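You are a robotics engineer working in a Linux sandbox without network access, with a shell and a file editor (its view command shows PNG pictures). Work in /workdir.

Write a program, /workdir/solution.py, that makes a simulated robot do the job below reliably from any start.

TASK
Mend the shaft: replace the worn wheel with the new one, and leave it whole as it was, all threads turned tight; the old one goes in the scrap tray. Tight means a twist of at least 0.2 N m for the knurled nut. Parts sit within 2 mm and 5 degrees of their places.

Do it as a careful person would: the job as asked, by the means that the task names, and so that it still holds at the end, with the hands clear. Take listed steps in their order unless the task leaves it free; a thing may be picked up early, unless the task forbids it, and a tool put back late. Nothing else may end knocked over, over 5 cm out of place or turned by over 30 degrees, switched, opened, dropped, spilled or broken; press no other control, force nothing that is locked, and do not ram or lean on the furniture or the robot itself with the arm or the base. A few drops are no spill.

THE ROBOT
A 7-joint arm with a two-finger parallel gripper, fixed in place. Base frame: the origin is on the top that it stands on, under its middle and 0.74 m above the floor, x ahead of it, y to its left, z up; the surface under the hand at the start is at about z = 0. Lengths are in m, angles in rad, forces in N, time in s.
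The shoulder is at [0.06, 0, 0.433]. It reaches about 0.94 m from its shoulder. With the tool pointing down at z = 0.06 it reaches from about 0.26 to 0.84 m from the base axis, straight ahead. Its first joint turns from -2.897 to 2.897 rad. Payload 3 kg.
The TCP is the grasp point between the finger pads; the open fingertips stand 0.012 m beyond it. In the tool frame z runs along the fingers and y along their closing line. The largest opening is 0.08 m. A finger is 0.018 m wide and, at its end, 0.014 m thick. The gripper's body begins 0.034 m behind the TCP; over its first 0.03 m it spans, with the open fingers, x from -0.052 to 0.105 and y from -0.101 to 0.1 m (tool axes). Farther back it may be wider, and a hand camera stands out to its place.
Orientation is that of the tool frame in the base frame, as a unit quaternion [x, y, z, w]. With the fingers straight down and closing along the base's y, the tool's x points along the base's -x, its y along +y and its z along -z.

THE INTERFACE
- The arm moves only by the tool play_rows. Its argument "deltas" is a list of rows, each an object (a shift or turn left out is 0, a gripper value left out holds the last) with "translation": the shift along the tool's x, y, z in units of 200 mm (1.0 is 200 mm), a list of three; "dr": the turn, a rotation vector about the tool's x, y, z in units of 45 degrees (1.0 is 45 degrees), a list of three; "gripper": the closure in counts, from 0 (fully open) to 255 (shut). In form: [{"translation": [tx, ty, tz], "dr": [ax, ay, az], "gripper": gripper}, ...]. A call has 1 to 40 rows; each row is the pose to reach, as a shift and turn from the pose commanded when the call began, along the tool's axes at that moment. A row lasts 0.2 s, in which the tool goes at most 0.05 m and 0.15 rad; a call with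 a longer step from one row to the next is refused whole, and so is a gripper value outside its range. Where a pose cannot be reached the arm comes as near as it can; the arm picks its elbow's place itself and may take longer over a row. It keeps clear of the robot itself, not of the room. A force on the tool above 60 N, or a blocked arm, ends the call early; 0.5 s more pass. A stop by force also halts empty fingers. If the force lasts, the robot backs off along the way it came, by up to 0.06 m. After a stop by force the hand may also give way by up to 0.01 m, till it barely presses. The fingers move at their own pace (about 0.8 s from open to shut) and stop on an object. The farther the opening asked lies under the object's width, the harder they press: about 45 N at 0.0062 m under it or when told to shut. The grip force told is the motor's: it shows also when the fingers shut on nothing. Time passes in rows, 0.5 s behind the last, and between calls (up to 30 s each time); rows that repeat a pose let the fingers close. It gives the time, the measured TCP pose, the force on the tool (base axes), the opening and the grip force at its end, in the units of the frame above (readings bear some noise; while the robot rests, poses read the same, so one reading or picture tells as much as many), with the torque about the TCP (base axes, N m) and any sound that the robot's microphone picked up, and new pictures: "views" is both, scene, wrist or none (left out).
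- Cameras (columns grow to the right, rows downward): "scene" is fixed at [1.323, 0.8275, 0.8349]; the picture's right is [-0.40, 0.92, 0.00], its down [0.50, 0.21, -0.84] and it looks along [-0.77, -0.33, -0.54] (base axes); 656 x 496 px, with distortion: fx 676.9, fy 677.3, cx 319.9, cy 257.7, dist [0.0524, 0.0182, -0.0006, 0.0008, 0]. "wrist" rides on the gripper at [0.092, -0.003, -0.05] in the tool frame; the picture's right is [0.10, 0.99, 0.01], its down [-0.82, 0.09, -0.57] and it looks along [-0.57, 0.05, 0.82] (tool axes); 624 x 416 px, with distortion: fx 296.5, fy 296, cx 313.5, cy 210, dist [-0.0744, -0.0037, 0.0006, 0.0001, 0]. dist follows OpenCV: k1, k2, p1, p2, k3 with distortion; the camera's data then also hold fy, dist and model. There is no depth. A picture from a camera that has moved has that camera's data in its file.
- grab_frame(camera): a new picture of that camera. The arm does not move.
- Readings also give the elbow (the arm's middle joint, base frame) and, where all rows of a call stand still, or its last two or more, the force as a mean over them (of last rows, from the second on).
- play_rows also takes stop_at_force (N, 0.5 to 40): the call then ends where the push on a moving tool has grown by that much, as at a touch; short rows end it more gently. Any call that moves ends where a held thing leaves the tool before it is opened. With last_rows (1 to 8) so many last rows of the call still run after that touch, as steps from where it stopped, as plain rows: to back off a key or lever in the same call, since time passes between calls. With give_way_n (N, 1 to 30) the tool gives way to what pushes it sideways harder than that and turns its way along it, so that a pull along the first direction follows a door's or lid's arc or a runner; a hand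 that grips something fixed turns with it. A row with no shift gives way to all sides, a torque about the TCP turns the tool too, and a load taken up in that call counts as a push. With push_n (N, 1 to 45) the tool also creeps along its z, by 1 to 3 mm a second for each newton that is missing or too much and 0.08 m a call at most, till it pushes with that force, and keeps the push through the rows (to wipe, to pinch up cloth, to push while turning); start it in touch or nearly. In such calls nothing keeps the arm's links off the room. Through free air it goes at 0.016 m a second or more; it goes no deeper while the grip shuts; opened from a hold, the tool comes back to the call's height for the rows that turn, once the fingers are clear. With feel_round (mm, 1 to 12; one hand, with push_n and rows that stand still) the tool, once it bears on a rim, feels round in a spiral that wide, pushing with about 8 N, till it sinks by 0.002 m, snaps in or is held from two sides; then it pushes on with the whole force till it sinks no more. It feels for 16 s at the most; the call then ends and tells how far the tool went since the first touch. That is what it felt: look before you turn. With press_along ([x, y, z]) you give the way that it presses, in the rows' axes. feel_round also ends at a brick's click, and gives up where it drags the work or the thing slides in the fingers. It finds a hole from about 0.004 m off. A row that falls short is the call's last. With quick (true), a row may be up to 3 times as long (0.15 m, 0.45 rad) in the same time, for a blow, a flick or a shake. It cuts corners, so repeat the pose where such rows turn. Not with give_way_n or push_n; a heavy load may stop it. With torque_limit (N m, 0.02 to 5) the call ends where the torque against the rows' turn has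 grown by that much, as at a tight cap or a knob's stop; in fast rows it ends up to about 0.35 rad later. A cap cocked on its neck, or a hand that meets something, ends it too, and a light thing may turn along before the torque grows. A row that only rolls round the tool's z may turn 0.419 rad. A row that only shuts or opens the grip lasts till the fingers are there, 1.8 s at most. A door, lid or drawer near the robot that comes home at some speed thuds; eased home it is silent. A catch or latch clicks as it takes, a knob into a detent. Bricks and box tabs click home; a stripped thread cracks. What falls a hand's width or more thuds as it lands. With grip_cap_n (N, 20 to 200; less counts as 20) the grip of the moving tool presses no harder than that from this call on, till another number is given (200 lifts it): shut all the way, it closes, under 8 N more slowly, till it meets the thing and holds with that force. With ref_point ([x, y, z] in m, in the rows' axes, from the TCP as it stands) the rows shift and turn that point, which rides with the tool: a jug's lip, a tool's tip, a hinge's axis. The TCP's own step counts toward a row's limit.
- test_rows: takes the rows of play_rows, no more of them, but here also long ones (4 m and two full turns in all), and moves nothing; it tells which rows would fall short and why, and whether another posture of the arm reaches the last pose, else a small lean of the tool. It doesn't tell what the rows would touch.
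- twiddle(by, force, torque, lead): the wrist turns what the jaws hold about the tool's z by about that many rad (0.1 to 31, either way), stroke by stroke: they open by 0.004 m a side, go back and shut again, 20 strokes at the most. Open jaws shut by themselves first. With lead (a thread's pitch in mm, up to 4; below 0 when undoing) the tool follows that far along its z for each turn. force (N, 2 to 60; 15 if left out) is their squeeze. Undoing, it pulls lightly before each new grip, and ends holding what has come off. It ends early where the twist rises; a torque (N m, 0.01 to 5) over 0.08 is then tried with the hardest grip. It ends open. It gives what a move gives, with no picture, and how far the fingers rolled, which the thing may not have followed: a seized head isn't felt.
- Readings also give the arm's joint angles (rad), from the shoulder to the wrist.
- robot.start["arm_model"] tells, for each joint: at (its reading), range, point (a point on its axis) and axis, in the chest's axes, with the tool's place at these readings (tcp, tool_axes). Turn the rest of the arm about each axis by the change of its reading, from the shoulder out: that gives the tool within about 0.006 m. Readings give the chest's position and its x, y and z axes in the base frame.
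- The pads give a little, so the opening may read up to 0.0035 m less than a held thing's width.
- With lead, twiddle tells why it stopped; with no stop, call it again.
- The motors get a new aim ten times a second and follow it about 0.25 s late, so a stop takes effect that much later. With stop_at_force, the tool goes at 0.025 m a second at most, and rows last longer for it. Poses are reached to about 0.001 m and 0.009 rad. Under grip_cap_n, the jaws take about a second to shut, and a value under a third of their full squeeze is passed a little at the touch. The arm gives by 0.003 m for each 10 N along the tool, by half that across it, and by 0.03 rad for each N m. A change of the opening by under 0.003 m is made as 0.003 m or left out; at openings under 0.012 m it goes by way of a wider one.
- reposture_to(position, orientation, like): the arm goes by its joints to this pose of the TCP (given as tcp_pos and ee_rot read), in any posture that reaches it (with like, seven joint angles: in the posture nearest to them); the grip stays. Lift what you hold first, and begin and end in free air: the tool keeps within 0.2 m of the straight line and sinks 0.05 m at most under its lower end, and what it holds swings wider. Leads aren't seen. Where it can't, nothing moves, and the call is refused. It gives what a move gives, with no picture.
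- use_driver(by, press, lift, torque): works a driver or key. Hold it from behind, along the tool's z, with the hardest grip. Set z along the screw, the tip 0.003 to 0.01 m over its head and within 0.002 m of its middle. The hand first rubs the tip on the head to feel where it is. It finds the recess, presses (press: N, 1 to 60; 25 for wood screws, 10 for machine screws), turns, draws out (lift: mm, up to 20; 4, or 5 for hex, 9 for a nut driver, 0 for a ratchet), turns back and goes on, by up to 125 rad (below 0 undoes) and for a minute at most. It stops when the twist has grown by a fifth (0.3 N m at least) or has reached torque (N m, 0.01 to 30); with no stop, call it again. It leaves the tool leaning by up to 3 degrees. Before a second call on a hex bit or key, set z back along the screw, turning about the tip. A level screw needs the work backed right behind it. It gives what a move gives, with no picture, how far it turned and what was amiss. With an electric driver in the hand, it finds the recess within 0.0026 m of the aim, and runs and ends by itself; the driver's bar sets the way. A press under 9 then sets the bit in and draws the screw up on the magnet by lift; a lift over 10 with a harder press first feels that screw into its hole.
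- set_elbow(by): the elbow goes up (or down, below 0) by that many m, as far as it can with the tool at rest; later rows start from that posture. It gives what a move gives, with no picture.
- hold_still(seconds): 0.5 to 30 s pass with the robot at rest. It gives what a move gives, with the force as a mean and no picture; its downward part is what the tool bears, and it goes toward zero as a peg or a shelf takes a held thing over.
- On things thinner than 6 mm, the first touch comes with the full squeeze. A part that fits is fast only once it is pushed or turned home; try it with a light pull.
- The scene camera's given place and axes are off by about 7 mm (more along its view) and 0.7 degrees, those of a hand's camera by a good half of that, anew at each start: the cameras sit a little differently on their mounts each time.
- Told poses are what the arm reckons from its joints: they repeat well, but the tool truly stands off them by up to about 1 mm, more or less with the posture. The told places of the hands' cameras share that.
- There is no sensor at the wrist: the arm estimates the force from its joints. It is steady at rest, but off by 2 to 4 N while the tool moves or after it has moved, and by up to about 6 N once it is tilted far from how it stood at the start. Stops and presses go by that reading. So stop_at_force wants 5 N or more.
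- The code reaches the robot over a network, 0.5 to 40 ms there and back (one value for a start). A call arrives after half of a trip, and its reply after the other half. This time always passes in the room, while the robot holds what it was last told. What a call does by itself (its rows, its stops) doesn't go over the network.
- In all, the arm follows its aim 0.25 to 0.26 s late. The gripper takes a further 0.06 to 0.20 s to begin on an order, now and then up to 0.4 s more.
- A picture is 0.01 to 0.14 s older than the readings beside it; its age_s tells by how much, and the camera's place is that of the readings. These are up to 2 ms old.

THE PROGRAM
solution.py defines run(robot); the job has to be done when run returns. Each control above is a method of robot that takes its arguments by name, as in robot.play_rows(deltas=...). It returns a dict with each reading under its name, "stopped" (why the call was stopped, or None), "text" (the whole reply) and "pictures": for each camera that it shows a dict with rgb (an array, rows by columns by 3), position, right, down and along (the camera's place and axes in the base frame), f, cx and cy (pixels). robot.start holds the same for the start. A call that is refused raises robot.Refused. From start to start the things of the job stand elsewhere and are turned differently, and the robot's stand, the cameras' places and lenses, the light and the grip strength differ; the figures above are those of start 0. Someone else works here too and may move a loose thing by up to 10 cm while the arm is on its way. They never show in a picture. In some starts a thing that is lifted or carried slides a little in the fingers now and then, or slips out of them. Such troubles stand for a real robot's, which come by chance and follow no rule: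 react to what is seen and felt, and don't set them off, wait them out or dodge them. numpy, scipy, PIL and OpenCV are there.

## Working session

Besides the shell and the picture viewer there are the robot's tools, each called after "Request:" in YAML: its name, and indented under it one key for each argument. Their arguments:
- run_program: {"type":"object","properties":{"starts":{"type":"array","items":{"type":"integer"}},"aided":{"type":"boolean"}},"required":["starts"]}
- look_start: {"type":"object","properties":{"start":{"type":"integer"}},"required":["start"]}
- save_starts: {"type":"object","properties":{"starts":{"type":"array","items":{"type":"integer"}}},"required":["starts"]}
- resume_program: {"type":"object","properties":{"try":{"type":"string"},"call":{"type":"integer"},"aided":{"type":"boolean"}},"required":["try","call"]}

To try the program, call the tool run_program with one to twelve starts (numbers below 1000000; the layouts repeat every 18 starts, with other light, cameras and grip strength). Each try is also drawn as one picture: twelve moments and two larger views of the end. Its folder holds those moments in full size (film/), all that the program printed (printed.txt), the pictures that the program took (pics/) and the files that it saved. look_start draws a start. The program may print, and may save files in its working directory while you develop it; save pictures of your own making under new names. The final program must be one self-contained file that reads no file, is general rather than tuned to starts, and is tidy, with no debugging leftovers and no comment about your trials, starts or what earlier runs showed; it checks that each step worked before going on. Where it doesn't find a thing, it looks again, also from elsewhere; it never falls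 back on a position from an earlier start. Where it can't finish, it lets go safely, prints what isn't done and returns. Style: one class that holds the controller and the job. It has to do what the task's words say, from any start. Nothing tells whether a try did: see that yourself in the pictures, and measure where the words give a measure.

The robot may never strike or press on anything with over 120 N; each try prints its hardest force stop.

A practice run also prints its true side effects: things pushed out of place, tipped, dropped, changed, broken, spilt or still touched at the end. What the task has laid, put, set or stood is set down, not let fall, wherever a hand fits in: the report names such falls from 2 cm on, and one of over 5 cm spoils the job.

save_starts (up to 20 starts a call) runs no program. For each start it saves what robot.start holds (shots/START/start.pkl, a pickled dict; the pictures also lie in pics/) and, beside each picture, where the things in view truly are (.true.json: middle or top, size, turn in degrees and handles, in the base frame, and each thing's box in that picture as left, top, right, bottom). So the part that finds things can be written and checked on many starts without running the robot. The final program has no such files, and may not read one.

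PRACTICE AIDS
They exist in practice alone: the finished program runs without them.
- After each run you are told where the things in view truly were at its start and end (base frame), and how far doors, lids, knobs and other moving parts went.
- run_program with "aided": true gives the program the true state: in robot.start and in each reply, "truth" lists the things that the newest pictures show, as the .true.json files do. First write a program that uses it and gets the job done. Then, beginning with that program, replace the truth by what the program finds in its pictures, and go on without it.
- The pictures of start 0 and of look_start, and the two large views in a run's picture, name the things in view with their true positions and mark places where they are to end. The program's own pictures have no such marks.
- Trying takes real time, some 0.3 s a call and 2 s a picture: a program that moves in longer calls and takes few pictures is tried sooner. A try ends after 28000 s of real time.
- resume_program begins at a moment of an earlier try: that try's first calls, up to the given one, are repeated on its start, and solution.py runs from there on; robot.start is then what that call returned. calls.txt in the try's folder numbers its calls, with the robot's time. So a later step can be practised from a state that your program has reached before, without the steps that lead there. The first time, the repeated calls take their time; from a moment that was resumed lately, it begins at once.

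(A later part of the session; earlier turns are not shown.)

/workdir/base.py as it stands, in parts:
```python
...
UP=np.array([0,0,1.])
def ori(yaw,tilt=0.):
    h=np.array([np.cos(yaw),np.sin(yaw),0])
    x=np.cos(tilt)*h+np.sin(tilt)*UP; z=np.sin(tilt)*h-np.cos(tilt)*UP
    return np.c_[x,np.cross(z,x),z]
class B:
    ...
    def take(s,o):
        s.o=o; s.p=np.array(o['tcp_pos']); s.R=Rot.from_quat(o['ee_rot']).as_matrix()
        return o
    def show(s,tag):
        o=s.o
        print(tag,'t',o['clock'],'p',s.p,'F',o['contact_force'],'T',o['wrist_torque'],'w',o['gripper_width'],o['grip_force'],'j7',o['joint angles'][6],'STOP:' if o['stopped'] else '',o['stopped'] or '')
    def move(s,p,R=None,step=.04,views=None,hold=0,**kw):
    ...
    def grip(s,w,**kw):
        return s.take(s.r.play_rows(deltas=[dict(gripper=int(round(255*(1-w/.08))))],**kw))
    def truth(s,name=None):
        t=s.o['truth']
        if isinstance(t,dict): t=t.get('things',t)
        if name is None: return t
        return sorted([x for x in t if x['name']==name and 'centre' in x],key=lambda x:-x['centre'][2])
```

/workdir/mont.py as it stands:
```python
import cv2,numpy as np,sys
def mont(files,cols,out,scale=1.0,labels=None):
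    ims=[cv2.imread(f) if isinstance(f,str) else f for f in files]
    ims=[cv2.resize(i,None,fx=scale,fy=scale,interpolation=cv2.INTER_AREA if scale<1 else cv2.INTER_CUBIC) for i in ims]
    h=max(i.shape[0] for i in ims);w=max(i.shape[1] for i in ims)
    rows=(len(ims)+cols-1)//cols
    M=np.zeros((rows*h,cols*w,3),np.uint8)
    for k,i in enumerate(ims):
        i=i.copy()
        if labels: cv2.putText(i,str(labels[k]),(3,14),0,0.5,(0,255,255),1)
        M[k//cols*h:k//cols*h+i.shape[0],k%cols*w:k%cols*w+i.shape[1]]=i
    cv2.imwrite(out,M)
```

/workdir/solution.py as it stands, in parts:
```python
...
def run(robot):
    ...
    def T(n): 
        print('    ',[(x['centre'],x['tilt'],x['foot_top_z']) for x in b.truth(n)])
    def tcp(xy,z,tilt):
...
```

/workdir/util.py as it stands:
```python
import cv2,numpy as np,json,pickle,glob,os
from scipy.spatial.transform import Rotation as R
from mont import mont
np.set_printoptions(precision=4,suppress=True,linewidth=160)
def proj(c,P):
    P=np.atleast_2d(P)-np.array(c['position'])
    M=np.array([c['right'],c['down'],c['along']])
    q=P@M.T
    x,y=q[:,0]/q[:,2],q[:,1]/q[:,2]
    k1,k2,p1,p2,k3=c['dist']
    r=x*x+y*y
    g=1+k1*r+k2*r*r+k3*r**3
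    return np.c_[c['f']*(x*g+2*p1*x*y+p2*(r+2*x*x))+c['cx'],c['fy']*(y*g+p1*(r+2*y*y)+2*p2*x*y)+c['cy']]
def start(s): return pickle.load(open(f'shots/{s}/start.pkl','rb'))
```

Request:
resume_program:
  try: "002_start11"
  call: 19
  aided: true

```text
start 11: the program ran to its end; ended at 347 s after 54 calls; force stops 0; side effects: none; picture: runs/004_start11/film.png
truly, at the start (base frame, m): belt pulley middle [0.475, -0.061, 0.037], turned 167.0 degrees; brass spacer middle [0.475, -0.061, 0.051], turned 167.0 degrees; new wheel middle [0.378, 0.117, 0.005], turned 65.0 degrees; brass spacer middle [0.475, -0.061, 0.082], turned 167.0 degrees; ball bearing middle [0.475, -0.061, 0.094], turned 167.0 degrees; end collar middle [0.475, -0.061, 0.106], turned 167.0 degrees; knurled nut middle [0.475, -0.061, 0.119], turned 167.0 degrees; worn wheel middle [0.475, -0.061, 0.066], turned 167.0 degrees; scrap tray top [0.252, -0.075, 0.0], turned 174.0 degrees
truly, at the end (base frame, m): belt pulley middle [0.475, -0.061, 0.037], turned 167.0 degrees; brass spacer middle [0.475, -0.061, 0.051], turned 167.0 degrees; new wheel middle [0.378, 0.117, 0.005], turned 65.0 degrees; brass spacer middle [0.55, 0.141, 0.003], turned 167.0 degrees; ball bearing middle [0.641, 0.189, 0.002], turned 167.0 degrees; end collar middle [0.63, 0.1, 0.002], turned 167.0 degrees; knurled nut middle [0.7, 0.1, 0.003], turned -26.0 degrees; worn wheel middle [0.519, 0.051, 0.005], turned 167.0 degrees; scrap tray top [0.252, -0.075, 0.0], turned 174.0 degrees; scrap tray middle [0.252, -0.075, 0.01], turned 174.0 degrees; leaflet middle [0.32, -0.318, 0.129], turned 171.0 degrees
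4, 0.008])]
at ball bearing t 284.3 p [ 0.4725 -0.0598  0.1051] F [-0.9, -1.9, 1.8] T [0.42, 0.03, 0.23] w 0.0563 0.0 j7 -0.194  
grip t 285.3 p [ 0.4723 -0.0602  0.1051] F [-1.5, -4.1, 2.0] T [0.43, 0.12, 0.21] w 0.0386 36.0 j7 -0.194  
up t 288.7 p [ 0.4731 -0.0593  0.1763] F [-1.4, -2.2, 0.3] T [0.28, -0.2, 0.11] w 0.0386 35.6 j7 -0.253  
     [([0.476, -0.06, 0.166], 0, [0.16, 0.171])]
above t 292.3 p [0.6385 0.1904 0.0217] F [0.2, -2.1, -0.5] T [0.35, -0.02, 0.21] w 0.0386 36.0 j7 -0.602  
down t 294.4 p [0.6384 0.1902 0.0125] F [-1.3, -0.9, 0.5] T [0.43, -0.31, 0.04] w 0.0386 35.7 j7 -0.59 STOP: stopped in row 7: the force on the tool changed by as much as was asked; the commanded pose now lies on the row's line, as far along as the tool got
     [([0.641, 0.189, 0.002], 0, [-0.004, 0.008])]
at brass spacer t 304.6 p [ 0.4734 -0.0606  0.0917] F [-1.2, -2.1, -0.1] T [0.38, -0.17, 0.26] w 0.0487 0.0 j7 -0.182  
grip t 305.8 p [ 0.4734 -0.0607  0.0917] F [-0.7, -1.9, 0.2] T [0.37, -0.03, 0.11] w 0.0311 36.0 j7 -0.188  
up t 309.7 p [ 0.4729 -0.0605  0.1765] F [-0.6, -2.2, -0.7] T [0.26, -0.09, 0.14] w 0.0311 36.4 j7 -0.255  
     [([0.474, -0.061, 0.167], 1, [0.16, 0.174]), ([0.475, -0.061, 0.051], 0, [0.044, 0.058])]
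above t 313.6 p [0.5482 0.1415 0.0223] F [-1.0, -1.5, -0.6] T [0.14, -0.3, 0.24] w 0.0311 36.4 j7 -0.367  
down t 315.7 p [0.5482 0.1411 0.0128] F [-1.5, -0.7, 1.0] T [0.32, -0.07, 0.14] w 0.0311 36.3 j7 -0.358 STOP: stopped in row 7: the force on the tool changed by as much as was asked; the commanded pose now lies on the row's line, as far along as the tool got
     [([0.475, -0.061, 0.051], 0, [0.044, 0.058]), ([0.55, 0.141, 0.003], 0, [-0.004, 0.01])]
at worn wheel t 327.2 p [ 0.4738 -0.06    0.0745] F [-1.7, -1.2, 0.6] T [0.4, -0.22, 0.14] w 0.068 0.0 j7 -0.178  
grip t 328.8 p [ 0.4735 -0.061   0.0744] F [-1.5, -3.9, 0.4] T [0.38, -0.19, 0.13] w 0.0501 35.6 j7 -0.171  
up t 333.5 p [ 0.4728 -0.059   0.1768] F [-1.6, -2.2, -0.9] T [0.33, -0.3, 0.19] w 0.0501 35.5 j7 -0.25  
     [([0.473, -0.059, 0.168], 0, [0.16, 0.177])]
above t 335.9 p [0.5176 0.0503 0.0225] F [-1.4, -2.1, -0.7] T [0.51, -0.31, 0.16] w 0.0501 35.7 j7 -0.255  
down t 338.0 p [0.5181 0.0511 0.0128] F [-1.9, -1.1, -0.2] T [0.33, -0.32, 0.23] w 0.0498 35.4 j7 -0.251 STOP: stopped in row 8: the force on the tool changed by as much as was asked; the commanded pose now lies on the row's line, as far along as the tool got
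     [([0.519, 0.051, 0.005], 0, [-0.004, 0.013])]
```

```bash
cd /workdir; head -22 runs/004*/printed.txt | cut -c1-260; ls runs/004*/pics/*.png | xargs -n1 basename | tr '\n' ' '
```

```text
above t 253.7 p [0.7003 0.0997 0.0192] F [0.0, -0.5, -0.2] T [0.08, -0.13, -0.04] w 0.0347 17.6 j7 -2.094  
down t 255.9 p [0.6998 0.1001 0.0087] F [-0.1, -0.1, 1.4] T [0.14, -0.22, -0.07] w 0.0347 17.4 j7 -2.094 STOP: stopped in row 7: the force on the tool changed by as much as was asked; the commanded pose now lies on the row's line, as far along as the tool got
     [([0.7, 0.1, 0.003], 0, [-0.004, 0.011])]
at end collar t 265.2 p [ 0.4744 -0.0613  0.1134] F [0.2, -0.4, 1.1] T [0.08, -0.2, -0.01] w 0.0456 0.0 j7 -2.199  
grip t 266.3 p [ 0.4744 -0.0613  0.1134] F [0.2, -0.4, 1.2] T [0.08, -0.2, 0.0] w 0.0283 36.1 j7 -2.199  
up t 269.3 p [ 0.4759 -0.0611  0.1733] F [-0.4, -0.9, 0.6] T [0.13, -0.09, 0.18] w 0.0283 36.3 j7 -2.433  
     [([0.476, -0.061, 0.166], 0, [0.16, 0.172])]
above t 272.3 p [0.6313 0.1    0.0201] F [0.9, 0.1, 0.7] T [0.12, -0.1, 0.13] w 0.0283 36.4 j7 -1.958  
down t 274.6 p [0.63   0.1    0.0091] F [0.7, -0.5, 0.4] T [0.05, 0.01, 0.1] w 0.0283 35.5 j7 -1.963 STOP: stopped in row 8: the force on the tool changed by as much as was asked; the commanded pose now lies on the row's line, as far along as the tool got
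     [([0.63, 0.1, 0.002], 0, [-0.004, 0.008])]
at ball bearing t 284.3 p [ 0.4725 -0.0598  0.1051] F [-0.9, -1.9, 1.8] T [0.42, 0.03, 0.23] w 0.0563 0.0 j7 -0.194  
grip t 285.3 p [ 0.4723 -0.0602  0.1051] F [-1.5, -4.1, 2.0] T [0.43, 0.12, 0.21] w 0.0386 36.0 j7 -0.194  
up t 288.7 p [ 0.4731 -0.0593  0.1763] F [-1.4, -2.2, 0.3] T [0.28, -0.2, 0.11] w 0.0386 35.6 j7 -0.253  
     [([0.476, -0.06, 0.166], 0, [0.16, 0.171])]
above t 292.3 p [0.6385 0.1904 0.0217] F [0.2, -2.1, -0.5] T [0.35, -0.02, 0.21] w 0.0386 36.0 j7 -0.602  
down t 294.4 p [0.6384 0.1902 0.0125] F [-1.3, -0.9, 0.5] T [0.43, -0.31, 0.04] w 0.0386 35.7 j7 -0.59 STOP: stopped in row 7: the force on the tool changed by as much as was asked; the commanded pose now lies on the row's line, as far along as the tool got
     [([0.641, 0.189, 0.002], 0, [-0.004, 0.008])]
at brass spacer t 304.6 p [ 0.4734 -0.0606  0.0917] F [-1.2, -2.1, -0.1] T [0.38, -0.17, 0.26] w 0.0487 0.0 j7 -0.182  
grip t 305.8 p [ 0.4734 -0.0607  0.0917] F [-0.7, -1.9, 0.2] T [0.37, -0.03, 0.11] w 0.0311 36.0 j7 -0.188  
up t 309.7 p [ 0.4729 -0.0605  0.1765] F [-0.6, -2.2, -0.7] T [0.26, -0.09, 0.14] w 0.0311 36.4 j7 -0.255  
     [([0.474, -0.061, 0.167], 1, [0.16, 0.174]), ([0.475, -0.061, 0.051], 0, [0.044, 0.058])]
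above t 313.6 p [0.5482 0.1415 0.0223] F [-1.0, -1.5, -0.6] T [0.14, -0.3, 0.24] w 0.0311 36.4 j7 -0.367  
026_scene.png 026_wrist.png 031_scene.png 031_wrist.png 034_wrist.png 035_wrist.png 036_scene.png 036_wrist.png 037_scene.png 037_wrist.png 042_scene.png 042_wrist.png 045_wrist.png 046_wrist.png 047_scene.png 047_wrist.png 048_scene.png 048_wrist.png 053_scene.png 053_wrist.png 056_wrist.png 057_wrist.png 058_scene.png 058_wrist.png 059_scene.png 059_wrist.png 064_scene.png 064_wrist.png 067_wrist.png 068_wrist.png 069_scene.png 069_wrist.png 070_scene.png 070_wrist.png 075_scene.png 075_wrist.png 077_scene.png 077_wrist.png 078_scene.png 078_wrist.png 079_scene.png 079_wrist.png 
```

```bash
cd /workdir; python3 -c "
from util import *
d='runs/004_start11/pics/'
ks=[31,36,37,42,47,48,53,58,59,64,69,70,75,77,78,79]
mont([cv2.imread(d+'%03d_wrist.png'%k)[190:390,240:450] for k in ks],4,'v/a.jpg',2.2,ks)"
```

```text
(no output)
```

View /workdir/v/a.jpg

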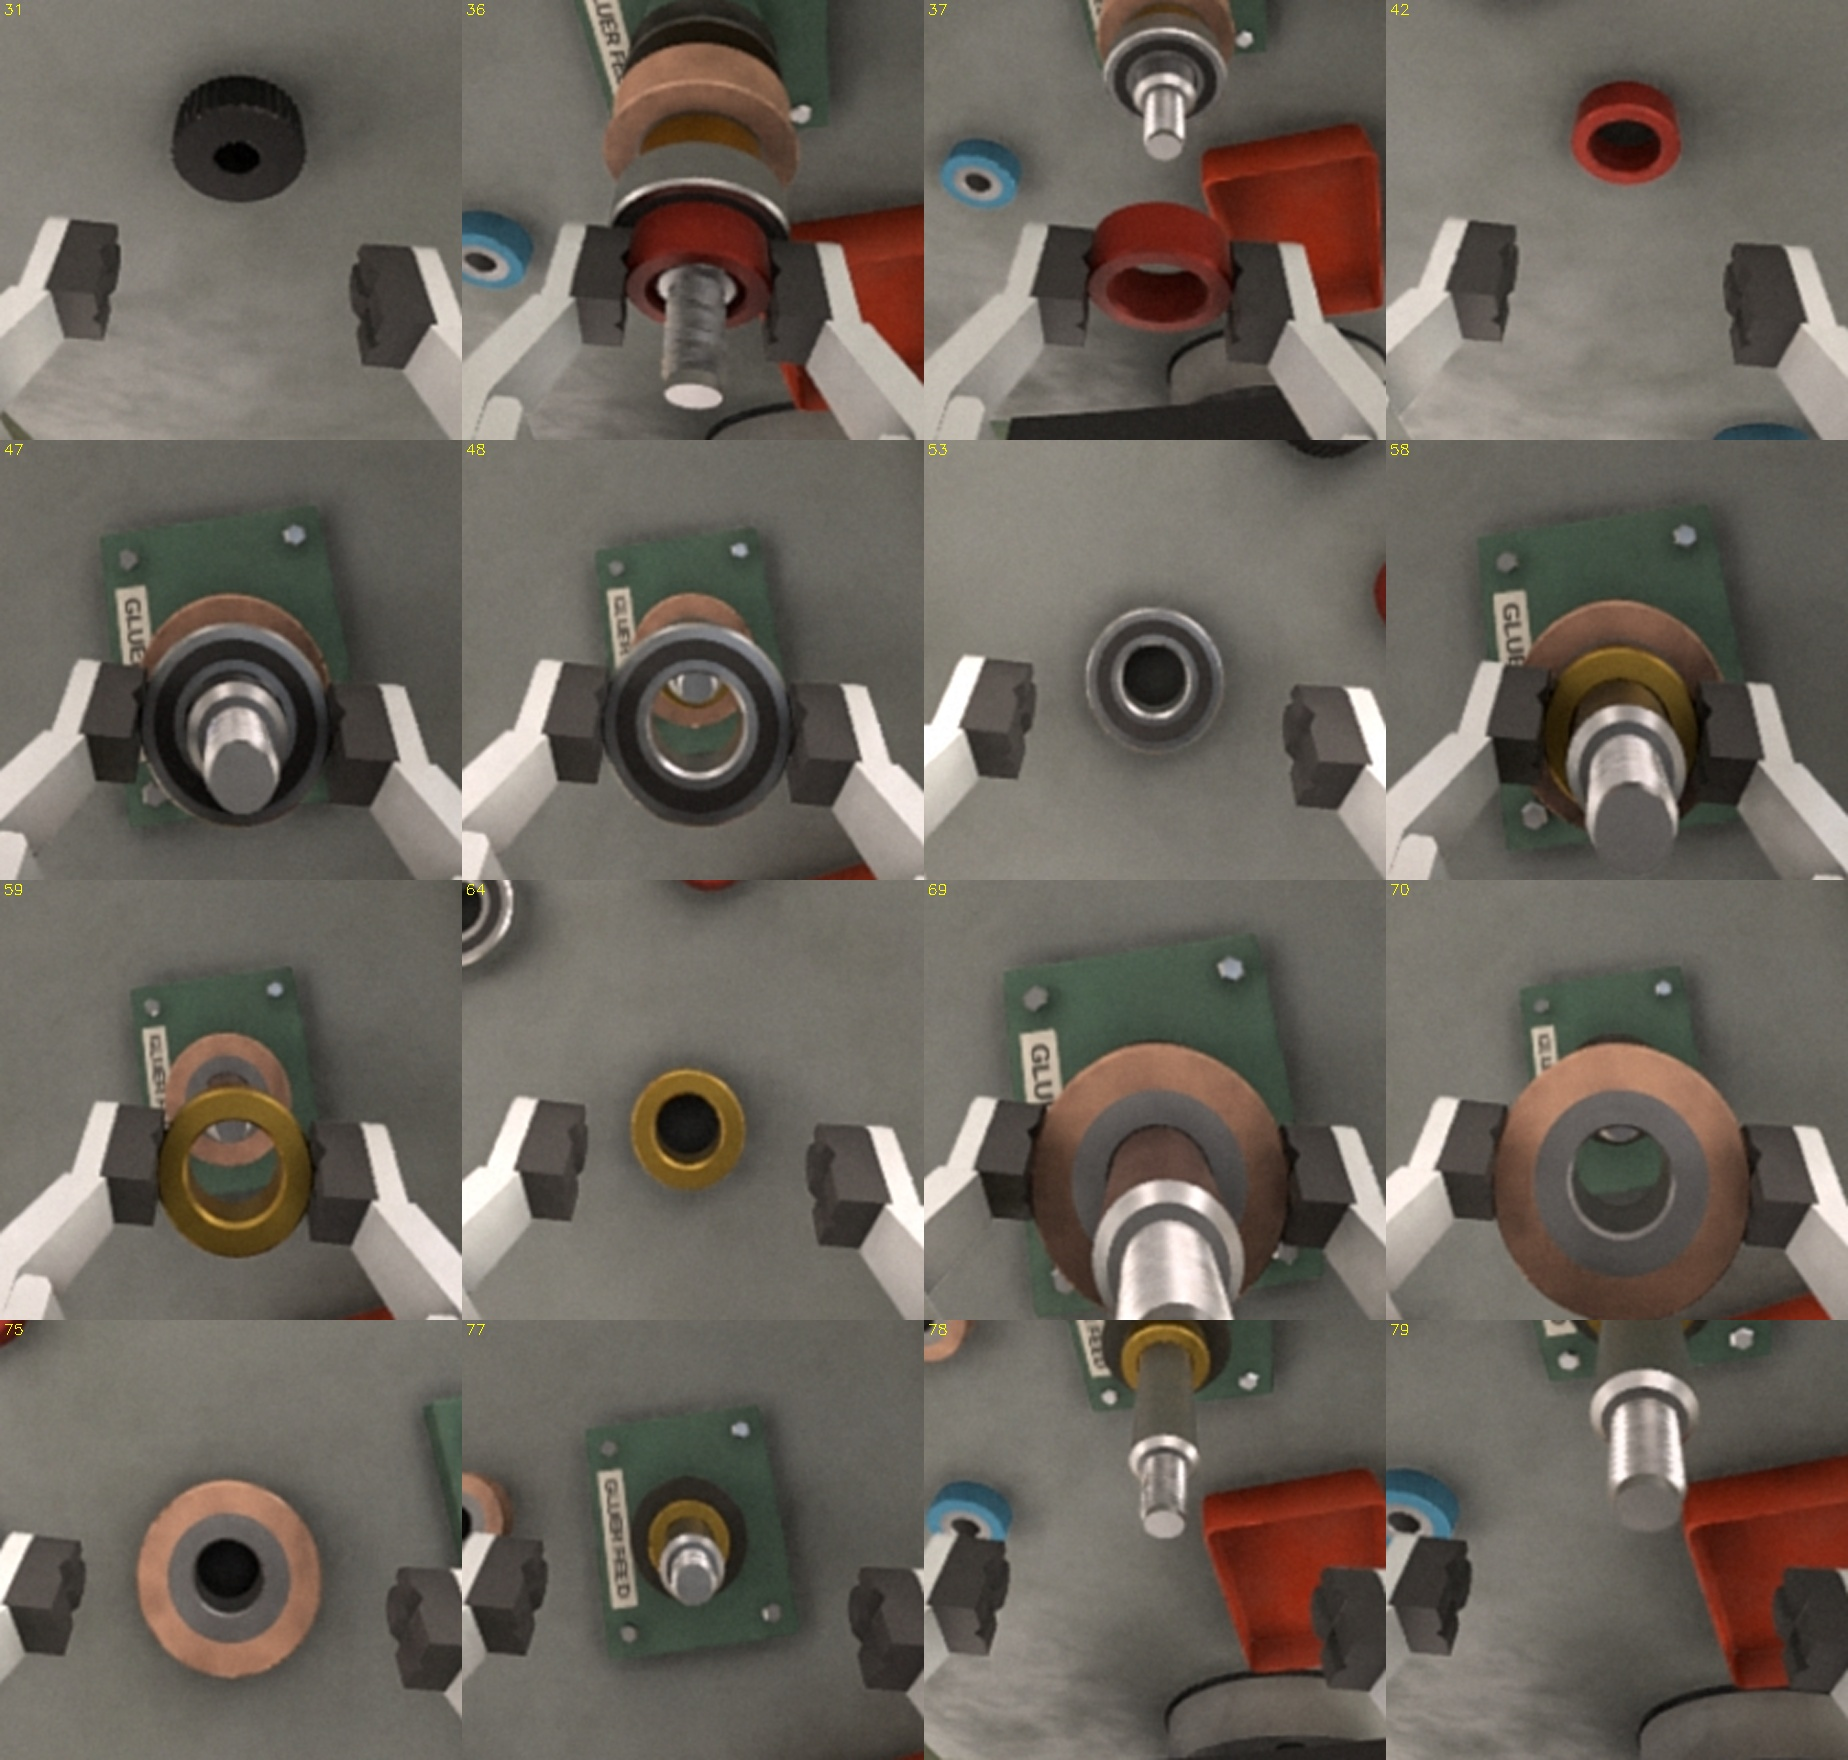

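```bash
cd /workdir; tail -1 runs/004*/calls.txt; cat base.py > solution.py; cat >> solution.py <<'E'
def run(robot):
    b=B(robot)
    c=np.array([.475,-.061,0]); zt=-.004
    az=np.arctan2(c[1],c[0]-.06)
    Rv=ori(az-.3); Rt=ori(az-.3,np.pi/4); h=np.array([np.cos(az-.3),np.sin(az-.3),0])
    def T(n): 
        print('    ',[(x['centre'],x['tilt'],x['yaw'],x['foot_top_z']) for x in b.truth(n)])
    def tcp(xy,z,tilt):
        p=np.array([xy[0],xy[1],z])
        return p+(UP*.0165-h*.002 if tilt else UP*.0135)
    def put(n,xy,z,tilt,d):
        R=Rt if tilt else Rv
        b.move(tcp(xy,.16,tilt),R); b.move(tcp(xy,.135,tilt),R,views='wrist'); b.show('above')
        b.move(tcp(xy,z-.004,tilt),R,step=.003,stop_at_force=12,views='wrist'); b.show('down')
        b.grip(d+.016); b.move(tcp(xy,.16,tilt),R,views='both'); T(n)
    def get(n,xy,z,tilt,d):
        R=Rt if tilt else Rv
        b.move(tcp(xy,.16,tilt),R); b.grip(d+.016)
        b.move(tcp(xy,z+.035,tilt),R,views='wrist')
        b.move(tcp(xy,z,tilt),R,stop_at_force=8); b.show('at '+n)
        b.grip(0,grip_cap_n=45,views='wrist'); b.show('grip')
        b.move(tcp(xy,.16,tilt),R,views='wrist')
    get('new wheel',(.378,.117),zt,1,.054); put('new wheel',c+h*.0015,.058,1,.054)
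    get('brass spacer',(.55,.141),zt,1,.033); put('brass spacer',c-h*.002,.075,1,.033)
    get('ball bearing',(.641,.189),zt,1,.04); put('ball bearing',c+np.cross(UP,h)*.0025,.0886,1,.04)
    get('end collar',(.63,.10),zt,1,.03); put('end collar',c,.100,1,.03)
    get('knurled nut',(.70,.10),zt,0,.036)
    b.move(tcp(c,.16,0),Rv); b.move(tcp(c,.137,0),Rv,views='wrist')
    b.move(tcp(c,.12,0),Rv,step=.001,stop_at_force=6,views='both'); b.show('nut down'); T('knurled nut')
    for k in range(7):
        b.take(robot.twiddle(by=12.566,force=20,lead=1.75,torque=.4)); print(b.o['text'].split('chest axes')[1][50:]); b.show('tw')
        st=b.o['stopped']
        b.move(b.p,views='both'); T('knurled nut')
        if st: break
    b.move(b.p+[0,0,.05],views='both'); T('knurled nut')
E
```

```text
73 347.2 s play_rows
```

Request:
resume_program:
  try: "004_start11"
  call: 73
  aided: true

```text
start 11: the program ran to its end; ended at 440 s after 56 calls; force stops 0; side effects: none; picture: runs/005_start11/film.png
truly, at the start (base frame, m): belt pulley middle [0.475, -0.061, 0.037], turned 167.0 degrees; brass spacer middle [0.475, -0.061, 0.051], turned 167.0 degrees; new wheel middle [0.378, 0.117, 0.005], turned 65.0 degrees; brass spacer middle [0.475, -0.061, 0.082], turned 167.0 degrees; ball bearing middle [0.475, -0.061, 0.094], turned 167.0 degrees; end collar middle [0.475, -0.061, 0.106], turned 167.0 degrees; knurled nut middle [0.475, -0.061, 0.119], turned 167.0 degrees; worn wheel middle [0.475, -0.061, 0.066], turned 167.0 degrees; scrap tray top [0.252, -0.075, 0.0], turned 174.0 degrees
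truly, at the end (base frame, m): belt pulley middle [0.475, -0.061, 0.037], turned 167.0 degrees; brass spacer middle [0.475, -0.061, 0.051], turned 167.0 degrees; new wheel middle [0.475, -0.061, 0.066], turned 64.0 degrees; brass spacer middle [0.475, -0.061, 0.082], turned 168.0 degrees; ball bearing middle [0.475, -0.061, 0.113], turned 168.0 degrees; end collar middle [0.478, -0.061, 0.124], turned 168.0 degrees; knurled nut middle [0.669, 0.072, 0.003], turned -25.0 degrees; worn wheel middle [0.519, 0.051, 0.005], turned 167.0 degrees; scrap tray top [0.252, -0.075, 0.0], turned 174.0 degrees; scrap tray middle [0.252, -0.075, 0.01], turned 174.0 degrees; leaflet middle [0.32, -0.318, 0.129], turned 171.0 degrees
, 0.3] T [0.44, -0.12, 0.08] w 0.0311 36.8 j7 -0.04 STOP: stopped in row 22: the force on the tool changed by as much as was asked; the commanded pose now lies on the row's line, as far along as the tool got
     [([0.475, -0.061, 0.082], 0, 168.0, [0.075, 0.089]), ([0.475, -0.061, 0.051], 0, 167.0, [0.044, 0.058])]
at ball bearing t 393.0 p [0.6392 0.1896 0.0133] F [-0.4, -2.8, 0.4] T [0.41, -0.12, 0.17] w 0.056 0.2 j7 -0.499  
grip t 394.6 p [0.6393 0.1897 0.0134] F [-0.7, -2.8, 0.6] T [0.42, -0.13, 0.18] w 0.0386 35.6 j7 -0.499  
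above t 399.3 p [ 0.4735 -0.0578  0.1511] F [-0.7, -1.9, -0.4] T [0.43, -0.13, 0.18] w 0.0386 35.7 j7 -0.122  
down t 402.2 p [ 0.474  -0.0595  0.1258] F [-1.8, -5.2, 2.0] T [0.26, -0.07, 0.12] w 0.0386 35.7 j7 -0.08 STOP: stopped in row 11: the force on the tool changed by as much as was asked; the commanded pose now lies on the row's line, as far along as the tool got
     [([0.475, -0.061, 0.113], 4, 168.0, [0.105, 0.121])]
at end collar t 411.9 p [0.6271 0.101  0.0126] F [-1.8, -2.6, -0.2] T [0.25, -0.22, 0.21] w 0.0465 0.1 j7 -0.363  
grip t 413.6 p [0.6271 0.1011 0.0126] F [-1.8, -2.6, -0.3] T [0.24, -0.24, 0.21] w 0.0283 36.0 j7 -0.363  
above t 417.6 p [ 0.473  -0.06    0.1512] F [-0.5, -2.0, -0.3] T [0.48, -0.24, 0.17] w 0.0283 35.1 j7 -0.124  
down t 419.8 p [ 0.4743 -0.0608  0.1358] F [-1.8, -2.0, 0.3] T [0.37, -0.15, 0.26] w 0.0283 35.6 j7 -0.096 STOP: stopped in row 8: the force on the tool changed by as much as was asked; the commanded pose now lies on the row's line, as far along as the tool got
     [([0.477, -0.061, 0.125], 3, 167.0, [0.118, 0.131])]
at knurled nut t 428.2 p [0.6996 0.0993 0.0096] F [0.1, -0.9, 1.9] T [0.13, -0.19, 0.04] w 0.0521 0.0 j7 -2.224  
grip t 429.6 p [0.6996 0.0994 0.0097] F [0.1, -1.1, 1.7] T [0.17, -0.15, 0.05] w 0.0347 36.1 j7 -2.224  
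nut down t 436.4 p [ 0.4751 -0.0604  0.143 ] F [0.1, 0.4, 1.3] T [0.07, -0.17, 0.09] w 0.0 28.0 j7 -2.457 STOP: stopped in row 11: the force on the tool changed by as much as was asked; the commanded pose now lies on the row's line, as far along as the tool got
     [([0.669, 0.072, 0.003], 0, -25.0, [-0.004, 0.011])]
0]]
fingers rolled: 0.0
strokes: 0
stopped: the jaws are shut, and hold nothing
tw t 438.5 p [ 0.4752 -0.0605  0.143 ] F [0.0, 0.6, 1.3] T [0.05, -0.16, 0.08] w 0.0 28.2 j7 -2.457 STOP: the jaws are shut, and hold nothing
     [([0.669, 0.072, 0.003], 0, -25.0, [-0.004, 0.011])]
     [([0.669, 0.072, 0.003], 0, -25.0, [-0.004, 0.011])]
```

```bash
cd /workdir; head -24 runs/005*/printed.txt | cut -c1-170
```

```text
at new wheel t 354.2 p [0.3761 0.1178 0.0123] F [-0.8, -1.7, 0.2] T [0.31, -0.05, 0.05] w 0.0708 0.1 j7 0.07  
grip t 355.8 p [0.3762 0.1179 0.0125] F [-0.7, -1.6, 0.2] T [0.3, -0.06, 0.06] w 0.0532 35.8 j7 0.07  
above t 360.0 p [ 0.4739 -0.0594  0.1515] F [-0.9, -2.6, -0.4] T [0.45, -0.22, 0.08] w 0.0532 35.5 j7 -0.131  
down t 363.0 p [ 0.4726 -0.0605  0.1235] F [-4.6, -2.8, 0.4] T [0.2, 0.02, 0.06] w 0.0532 36.0 j7 -0.086 STOP: stopped in row 12: the force on the tool changed by as much
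     [([0.475, -0.061, 0.066], 0, 64.0, [0.058, 0.075])]
at brass spacer t 372.6 p [0.5477 0.1425 0.0128] F [-1.0, -1.0, 0.9] T [0.25, -0.17, 0.29] w 0.0493 0.0 j7 -0.257  
grip t 373.7 p [0.5479 0.1416 0.0128] F [-0.9, -1.4, 1.0] T [0.21, -0.08, 0.24] w 0.0311 36.0 j7 -0.253  
above t 377.7 p [ 0.4723 -0.0588  0.1511] F [0.7, -1.3, -0.1] T [0.33, -0.13, 0.14] w 0.0311 36.3 j7 -0.122  
down t 382.8 p [ 0.4726 -0.0605  0.0918] F [0.9, -4.5, 0.3] T [0.44, -0.12, 0.08] w 0.0311 36.8 j7 -0.04 STOP: stopped in row 22: the force on the tool changed by as much
     [([0.475, -0.061, 0.082], 0, 168.0, [0.075, 0.089]), ([0.475, -0.061, 0.051], 0, 167.0, [0.044, 0.058])]
at ball bearing t 393.0 p [0.6392 0.1896 0.0133] F [-0.4, -2.8, 0.4] T [0.41, -0.12, 0.17] w 0.056 0.2 j7 -0.499  
grip t 394.6 p [0.6393 0.1897 0.0134] F [-0.7, -2.8, 0.6] T [0.42, -0.13, 0.18] w 0.0386 35.6 j7 -0.499  
above t 399.3 p [ 0.4735 -0.0578  0.1511] F [-0.7, -1.9, -0.4] T [0.43, -0.13, 0.18] w 0.0386 35.7 j7 -0.122  
down t 402.2 p [ 0.474  -0.0595  0.1258] F [-1.8, -5.2, 2.0] T [0.26, -0.07, 0.12] w 0.0386 35.7 j7 -0.08 STOP: stopped in row 11: the force on the tool changed by as muc
     [([0.475, -0.061, 0.113], 4, 168.0, [0.105, 0.121])]
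at end collar t 411.9 p [0.6271 0.101  0.0126] F [-1.8, -2.6, -0.2] T [0.25, -0.22, 0.21] w 0.0465 0.1 j7 -0.363  
grip t 413.6 p [0.6271 0.1011 0.0126] F [-1.8, -2.6, -0.3] T [0.24, -0.24, 0.21] w 0.0283 36.0 j7 -0.363  
above t 417.6 p [ 0.473  -0.06    0.1512] F [-0.5, -2.0, -0.3] T [0.48, -0.24, 0.17] w 0.0283 35.1 j7 -0.124  
down t 419.8 p [ 0.4743 -0.0608  0.1358] F [-1.8, -2.0, 0.3] T [0.37, -0.15, 0.26] w 0.0283 35.6 j7 -0.096 STOP: stopped in row 8: the force on the tool changed by as muc
     [([0.477, -0.061, 0.125], 3, 167.0, [0.118, 0.131])]
at knurled nut t 428.2 p [0.6996 0.0993 0.0096] F [0.1, -0.9, 1.9] T [0.13, -0.19, 0.04] w 0.0521 0.0 j7 -2.224  
grip t 429.6 p [0.6996 0.0994 0.0097] F [0.1, -1.1, 1.7] T [0.17, -0.15, 0.05] w 0.0347 36.1 j7 -2.224  
nut down t 436.4 p [ 0.4751 -0.0604  0.143 ] F [0.1, 0.4, 1.3] T [0.07, -0.17, 0.09] w 0.0 28.0 j7 -2.457 STOP: stopped in row 11: the force on the tool changed by as muc
     [([0.669, 0.072, 0.003], 0, -25.0, [-0.004, 0.011])]
```

```bash
cd /workdir; cat base.py > solution.py; cat >> solution.py <<'E'
def run(robot):
    b=B(robot)
    c=np.array([.475+.001,-.061,0]); zt=-.004
    az=np.arctan2(c[1],c[0]-.06)
    Rv=ori(az-1.)
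    def T(n): 
        print('    ',[(x['centre'],x['tilt'],x['yaw'],x['foot_top_z']) for x in b.truth(n)])
    b.move(c+[0,0,.16],Rv)
    b.move(c+[0,0,.135],Rv,step=.001,stop_at_force=6,views='scene'); b.show('nut down'); T('knurled nut')
    for k in range(9):
        b.take(robot.twiddle(by=[3.,6.][k] if k<2 else 20,force=20,lead=1.75,torque=.4)); print(b.o['text'].split('chest axes')[1][55:].replace('\n',';')); b.show('tw')
        st=b.o['stopped']
        b.move(b.p,views='scene'); T('knurled nut')
        if st: break
    b.move(b.p+[0,0,.05],views='both'); T('knurled nut')
E
```

```text
(no output)
```

Request:
resume_program:
  try: "002_start11"
  call: 19
  aided: true

```text
start 11: the program ran to its end; ended at 458 s after 13 calls; force stops 0; side effects: none; picture: runs/006_start11/film.png
truly, at the start (base frame, m): belt pulley middle [0.475, -0.061, 0.037], turned 167.0 degrees; brass spacer middle [0.475, -0.061, 0.051], turned 167.0 degrees; new wheel middle [0.378, 0.117, 0.005], turned 65.0 degrees; brass spacer middle [0.475, -0.061, 0.082], turned 167.0 degrees; ball bearing middle [0.475, -0.061, 0.094], turned 167.0 degrees; end collar middle [0.475, -0.061, 0.106], turned 167.0 degrees; knurled nut middle [0.475, -0.061, 0.119], turned 167.0 degrees; worn wheel middle [0.475, -0.061, 0.066], turned 167.0 degrees; scrap tray top [0.252, -0.075, 0.0], turned 174.0 degrees
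truly, at the end (base frame, m): belt pulley middle [0.475, -0.061, 0.037], turned 167.0 degrees; brass spacer middle [0.475, -0.061, 0.051], turned 167.0 degrees; new wheel middle [0.378, 0.117, 0.005], turned 65.0 degrees; brass spacer middle [0.475, -0.061, 0.082], turned 167.0 degrees; ball bearing middle [0.475, -0.061, 0.094], turned 167.0 degrees; end collar middle [0.475, -0.061, 0.106], turned 167.0 degrees; knurled nut middle [0.475, -0.061, 0.119], turned -118.0 degrees; worn wheel middle [0.475, -0.061, 0.066], turned 167.0 degrees; scrap tray top [0.252, -0.075, 0.0], turned 174.0 degrees; scrap tray middle [0.252, -0.075, 0.01], turned 174.0 degrees; leaflet middle [0.32, -0.318, 0.129], turned 171.0 degrees
nut down t 258.8 p [ 0.4747 -0.0616  0.1375] F [-3.5, -1.0, 2.5] T [0.21, 0.03, 0.09] w 0.0347 17.4 j7 -1.648 STOP: stopped in row 24: the force on the tool changed by as much as was asked; the commanded pose now lies on the row's line, as far along as the tool got
     [([0.475, -0.061, 0.132], 0, -65.0, [0.124, 0.139])]
ingers rolled: 3.002;strokes: 2
tw t 266.9 p [ 0.4759 -0.0615  0.1365] F [0.2, -0.5, 0.3] T [0.04, -0.15, 0.15] w 0.0538 0.0 j7 0.712  
     [([0.475, -0.061, 0.131], 0, 123.0, [0.123, 0.138])]
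ingers rolled: 6.004;strokes: 4
tw t 297.6 p [ 0.4748 -0.0616  0.1347] F [-1.2, -0.6, 0.2] T [0.17, -0.37, 0.1] w 0.0535 0.0 j7 0.431  
     [([0.475, -0.061, 0.129], 0, 139.0, [0.122, 0.136])]
ingers rolled: 17.628;strokes: 7
tw t 364.4 p [ 0.4748 -0.0615  0.1306] F [0.1, 0.0, 0.2] T [0.1, -0.17, 0.04] w 0.0535 0.1 j7 1.963  
     [([0.475, -0.061, 0.124], 0, -153.0, [0.117, 0.132])]
ingers rolled: 15.708;strokes: 6
tw t 429.7 p [ 0.4746 -0.0619  0.1265] F [0.1, 0.0, 0.8] T [0.09, -0.21, 0.06] w 0.0538 0.0 j7 1.941  
     [([0.475, -0.061, 0.12], 0, 26.0, [0.113, 0.127])]
ingers rolled: 2.601;strokes: 3;stopped: the twist at the wrist rose to the torque asked for
tw t 456.6 p [ 0.4749 -0.0618  0.126 ] F [0.5, -0.1, 1.3] T [0.09, -0.22, 0.1] w 0.0532 0.2 j7 0.927 STOP: the twist at the wrist rose to the torque asked for
     [([0.475, -0.061, 0.119], 0, -118.0, [0.112, 0.127])]
     [([0.475, -0.061, 0.119], 0, -118.0, [0.112, 0.127])]
```

```bash
cd /workdir; cat >> util.py <<'E'
def truth(s):
    out={}
    for cam in('scene','wrist'):
        for x in json.load(open(f'shots/{s}/pics/000_{cam}.true.json'))['things']:
            if 'centre' in x:
                n=x['name']
                if n=='brass spacer' and x['centre'][2]<.065: n='low spacer'
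                out[n]=x
            else: out['traytop']=x
    return out
def ortho(c,centre,half,res,z,yaw=0):
    a=np.arange(-half,half,res); X,Y=np.meshgrid(a,-a)
    P=np.c_[centre[0]+np.cos(yaw)*X.ravel()-np.sin(yaw)*Y.ravel(),centre[1]+np.sin(yaw)*X.ravel()+np.cos(yaw)*Y.ravel(),np.full(X.size,z)]
    u=proj(c,P).reshape(*X.shape,2).astype(np.float32)
    return cv2.remap(np.ascontiguousarray(c['rgb'][:,:,::-1]),u,None,cv2.INTER_CUBIC)
E
python3 -c "
from util import *
names=['belt pulley','worn wheel','brass spacer','ball bearing','end collar']
H=[];D=[]
for s in range(18):
    t=truth(s); w=t['new wheel']; z=(w['foot_top_z'][0]+w['centre'][2]-w['size'][0]*.16+w['foot_top_z'][1]-w['size'][0]*.32)/3
    H.append([v-z for n in names for v in t[n]['foot_top_z']]); D.append([t[n]['size'][i] for n in names+['knurled nut','new wheel'] for i in (1,2)])
H=np.array(H);D=np.array(D); sc=H.sum(1)/H.sum(1).mean(); print(sc); print((H/sc[:,None]).mean(0)); print((D/sc[:,None]).mean(0)); print((D/sc[:,None]).std(0))
ims=[]
for s in [0,8,16]:
    t=truth(s); c=start(s)['pictures']['wrist']; w=t['worn wheel']
    im=ortho(c,w['centre'],.1,.0005,t['new wheel']['foot_top_z'][0]+.008,np.radians(w['yaw'])); im[::40,::4]=255; im[::4,::40]=255; ims.append(im)
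for s in [1,12,16]:
    im=ortho(start(s)['pictures']['scene'],[0,0],.3,.0015,.1)
    for k in range(6): im[int(k*66.67),::4]=(0,255,0); im[::4,int(k*66.67)]=(0,255,0)
    ims.append(im)
for s in [0,10,2]:
    l=truth(s)['leaflet']; c=start(s)['pictures']['scene']; im=c['rgb'][:,:,::-1].copy()
    a,b,h=l['size']; Rz=R.from_euler('z',l['yaw'],degrees=True).as_matrix()
    P=np.array([[-a/2,-b/2,-h/2],[a/2,-b/2,-h/2],[a/2,b/2,-h/2],[a/2,-b/2+h*.5,h/2],[a/2,-b/2,-h/2],[a/2,-b/2+h*.5,h/2],[-a/2,-b/2+h*.5,h/2]])@Rz.T+l['centre']
    cv2.polylines(im,[proj(c,P).astype(np.int32)],True,(0,0,255)); ims.append(im[60:460,:400] if s==2 else im[:400,220:620])
mont(ims,3,'v/a.jpg')
"
```

```text
[1.0032 1.0267 0.9674 1.011  0.9876 1.0015 0.9757 0.9772 1.0398 1.0143 0.9847 1.0053 1.0299 0.9814 1.0094 0.9757 1.0015 1.0077]
[0.0327 0.0479 0.0614 0.0788 0.0788 0.0922 0.0922 0.1037 0.1037 0.1151]
[0.0519 0.0153 0.0519 0.0172 0.0328 0.0134 0.0403 0.0116 0.0298 0.0116 0.0348 0.0144 0.0538 0.0172]
[0.0003 0.0003 0.0003 0.0003 0.0002 0.0003 0.0004 0.0003 0.0002 0.0003 0.0002 0.0003 0.0003 0.0003]
```

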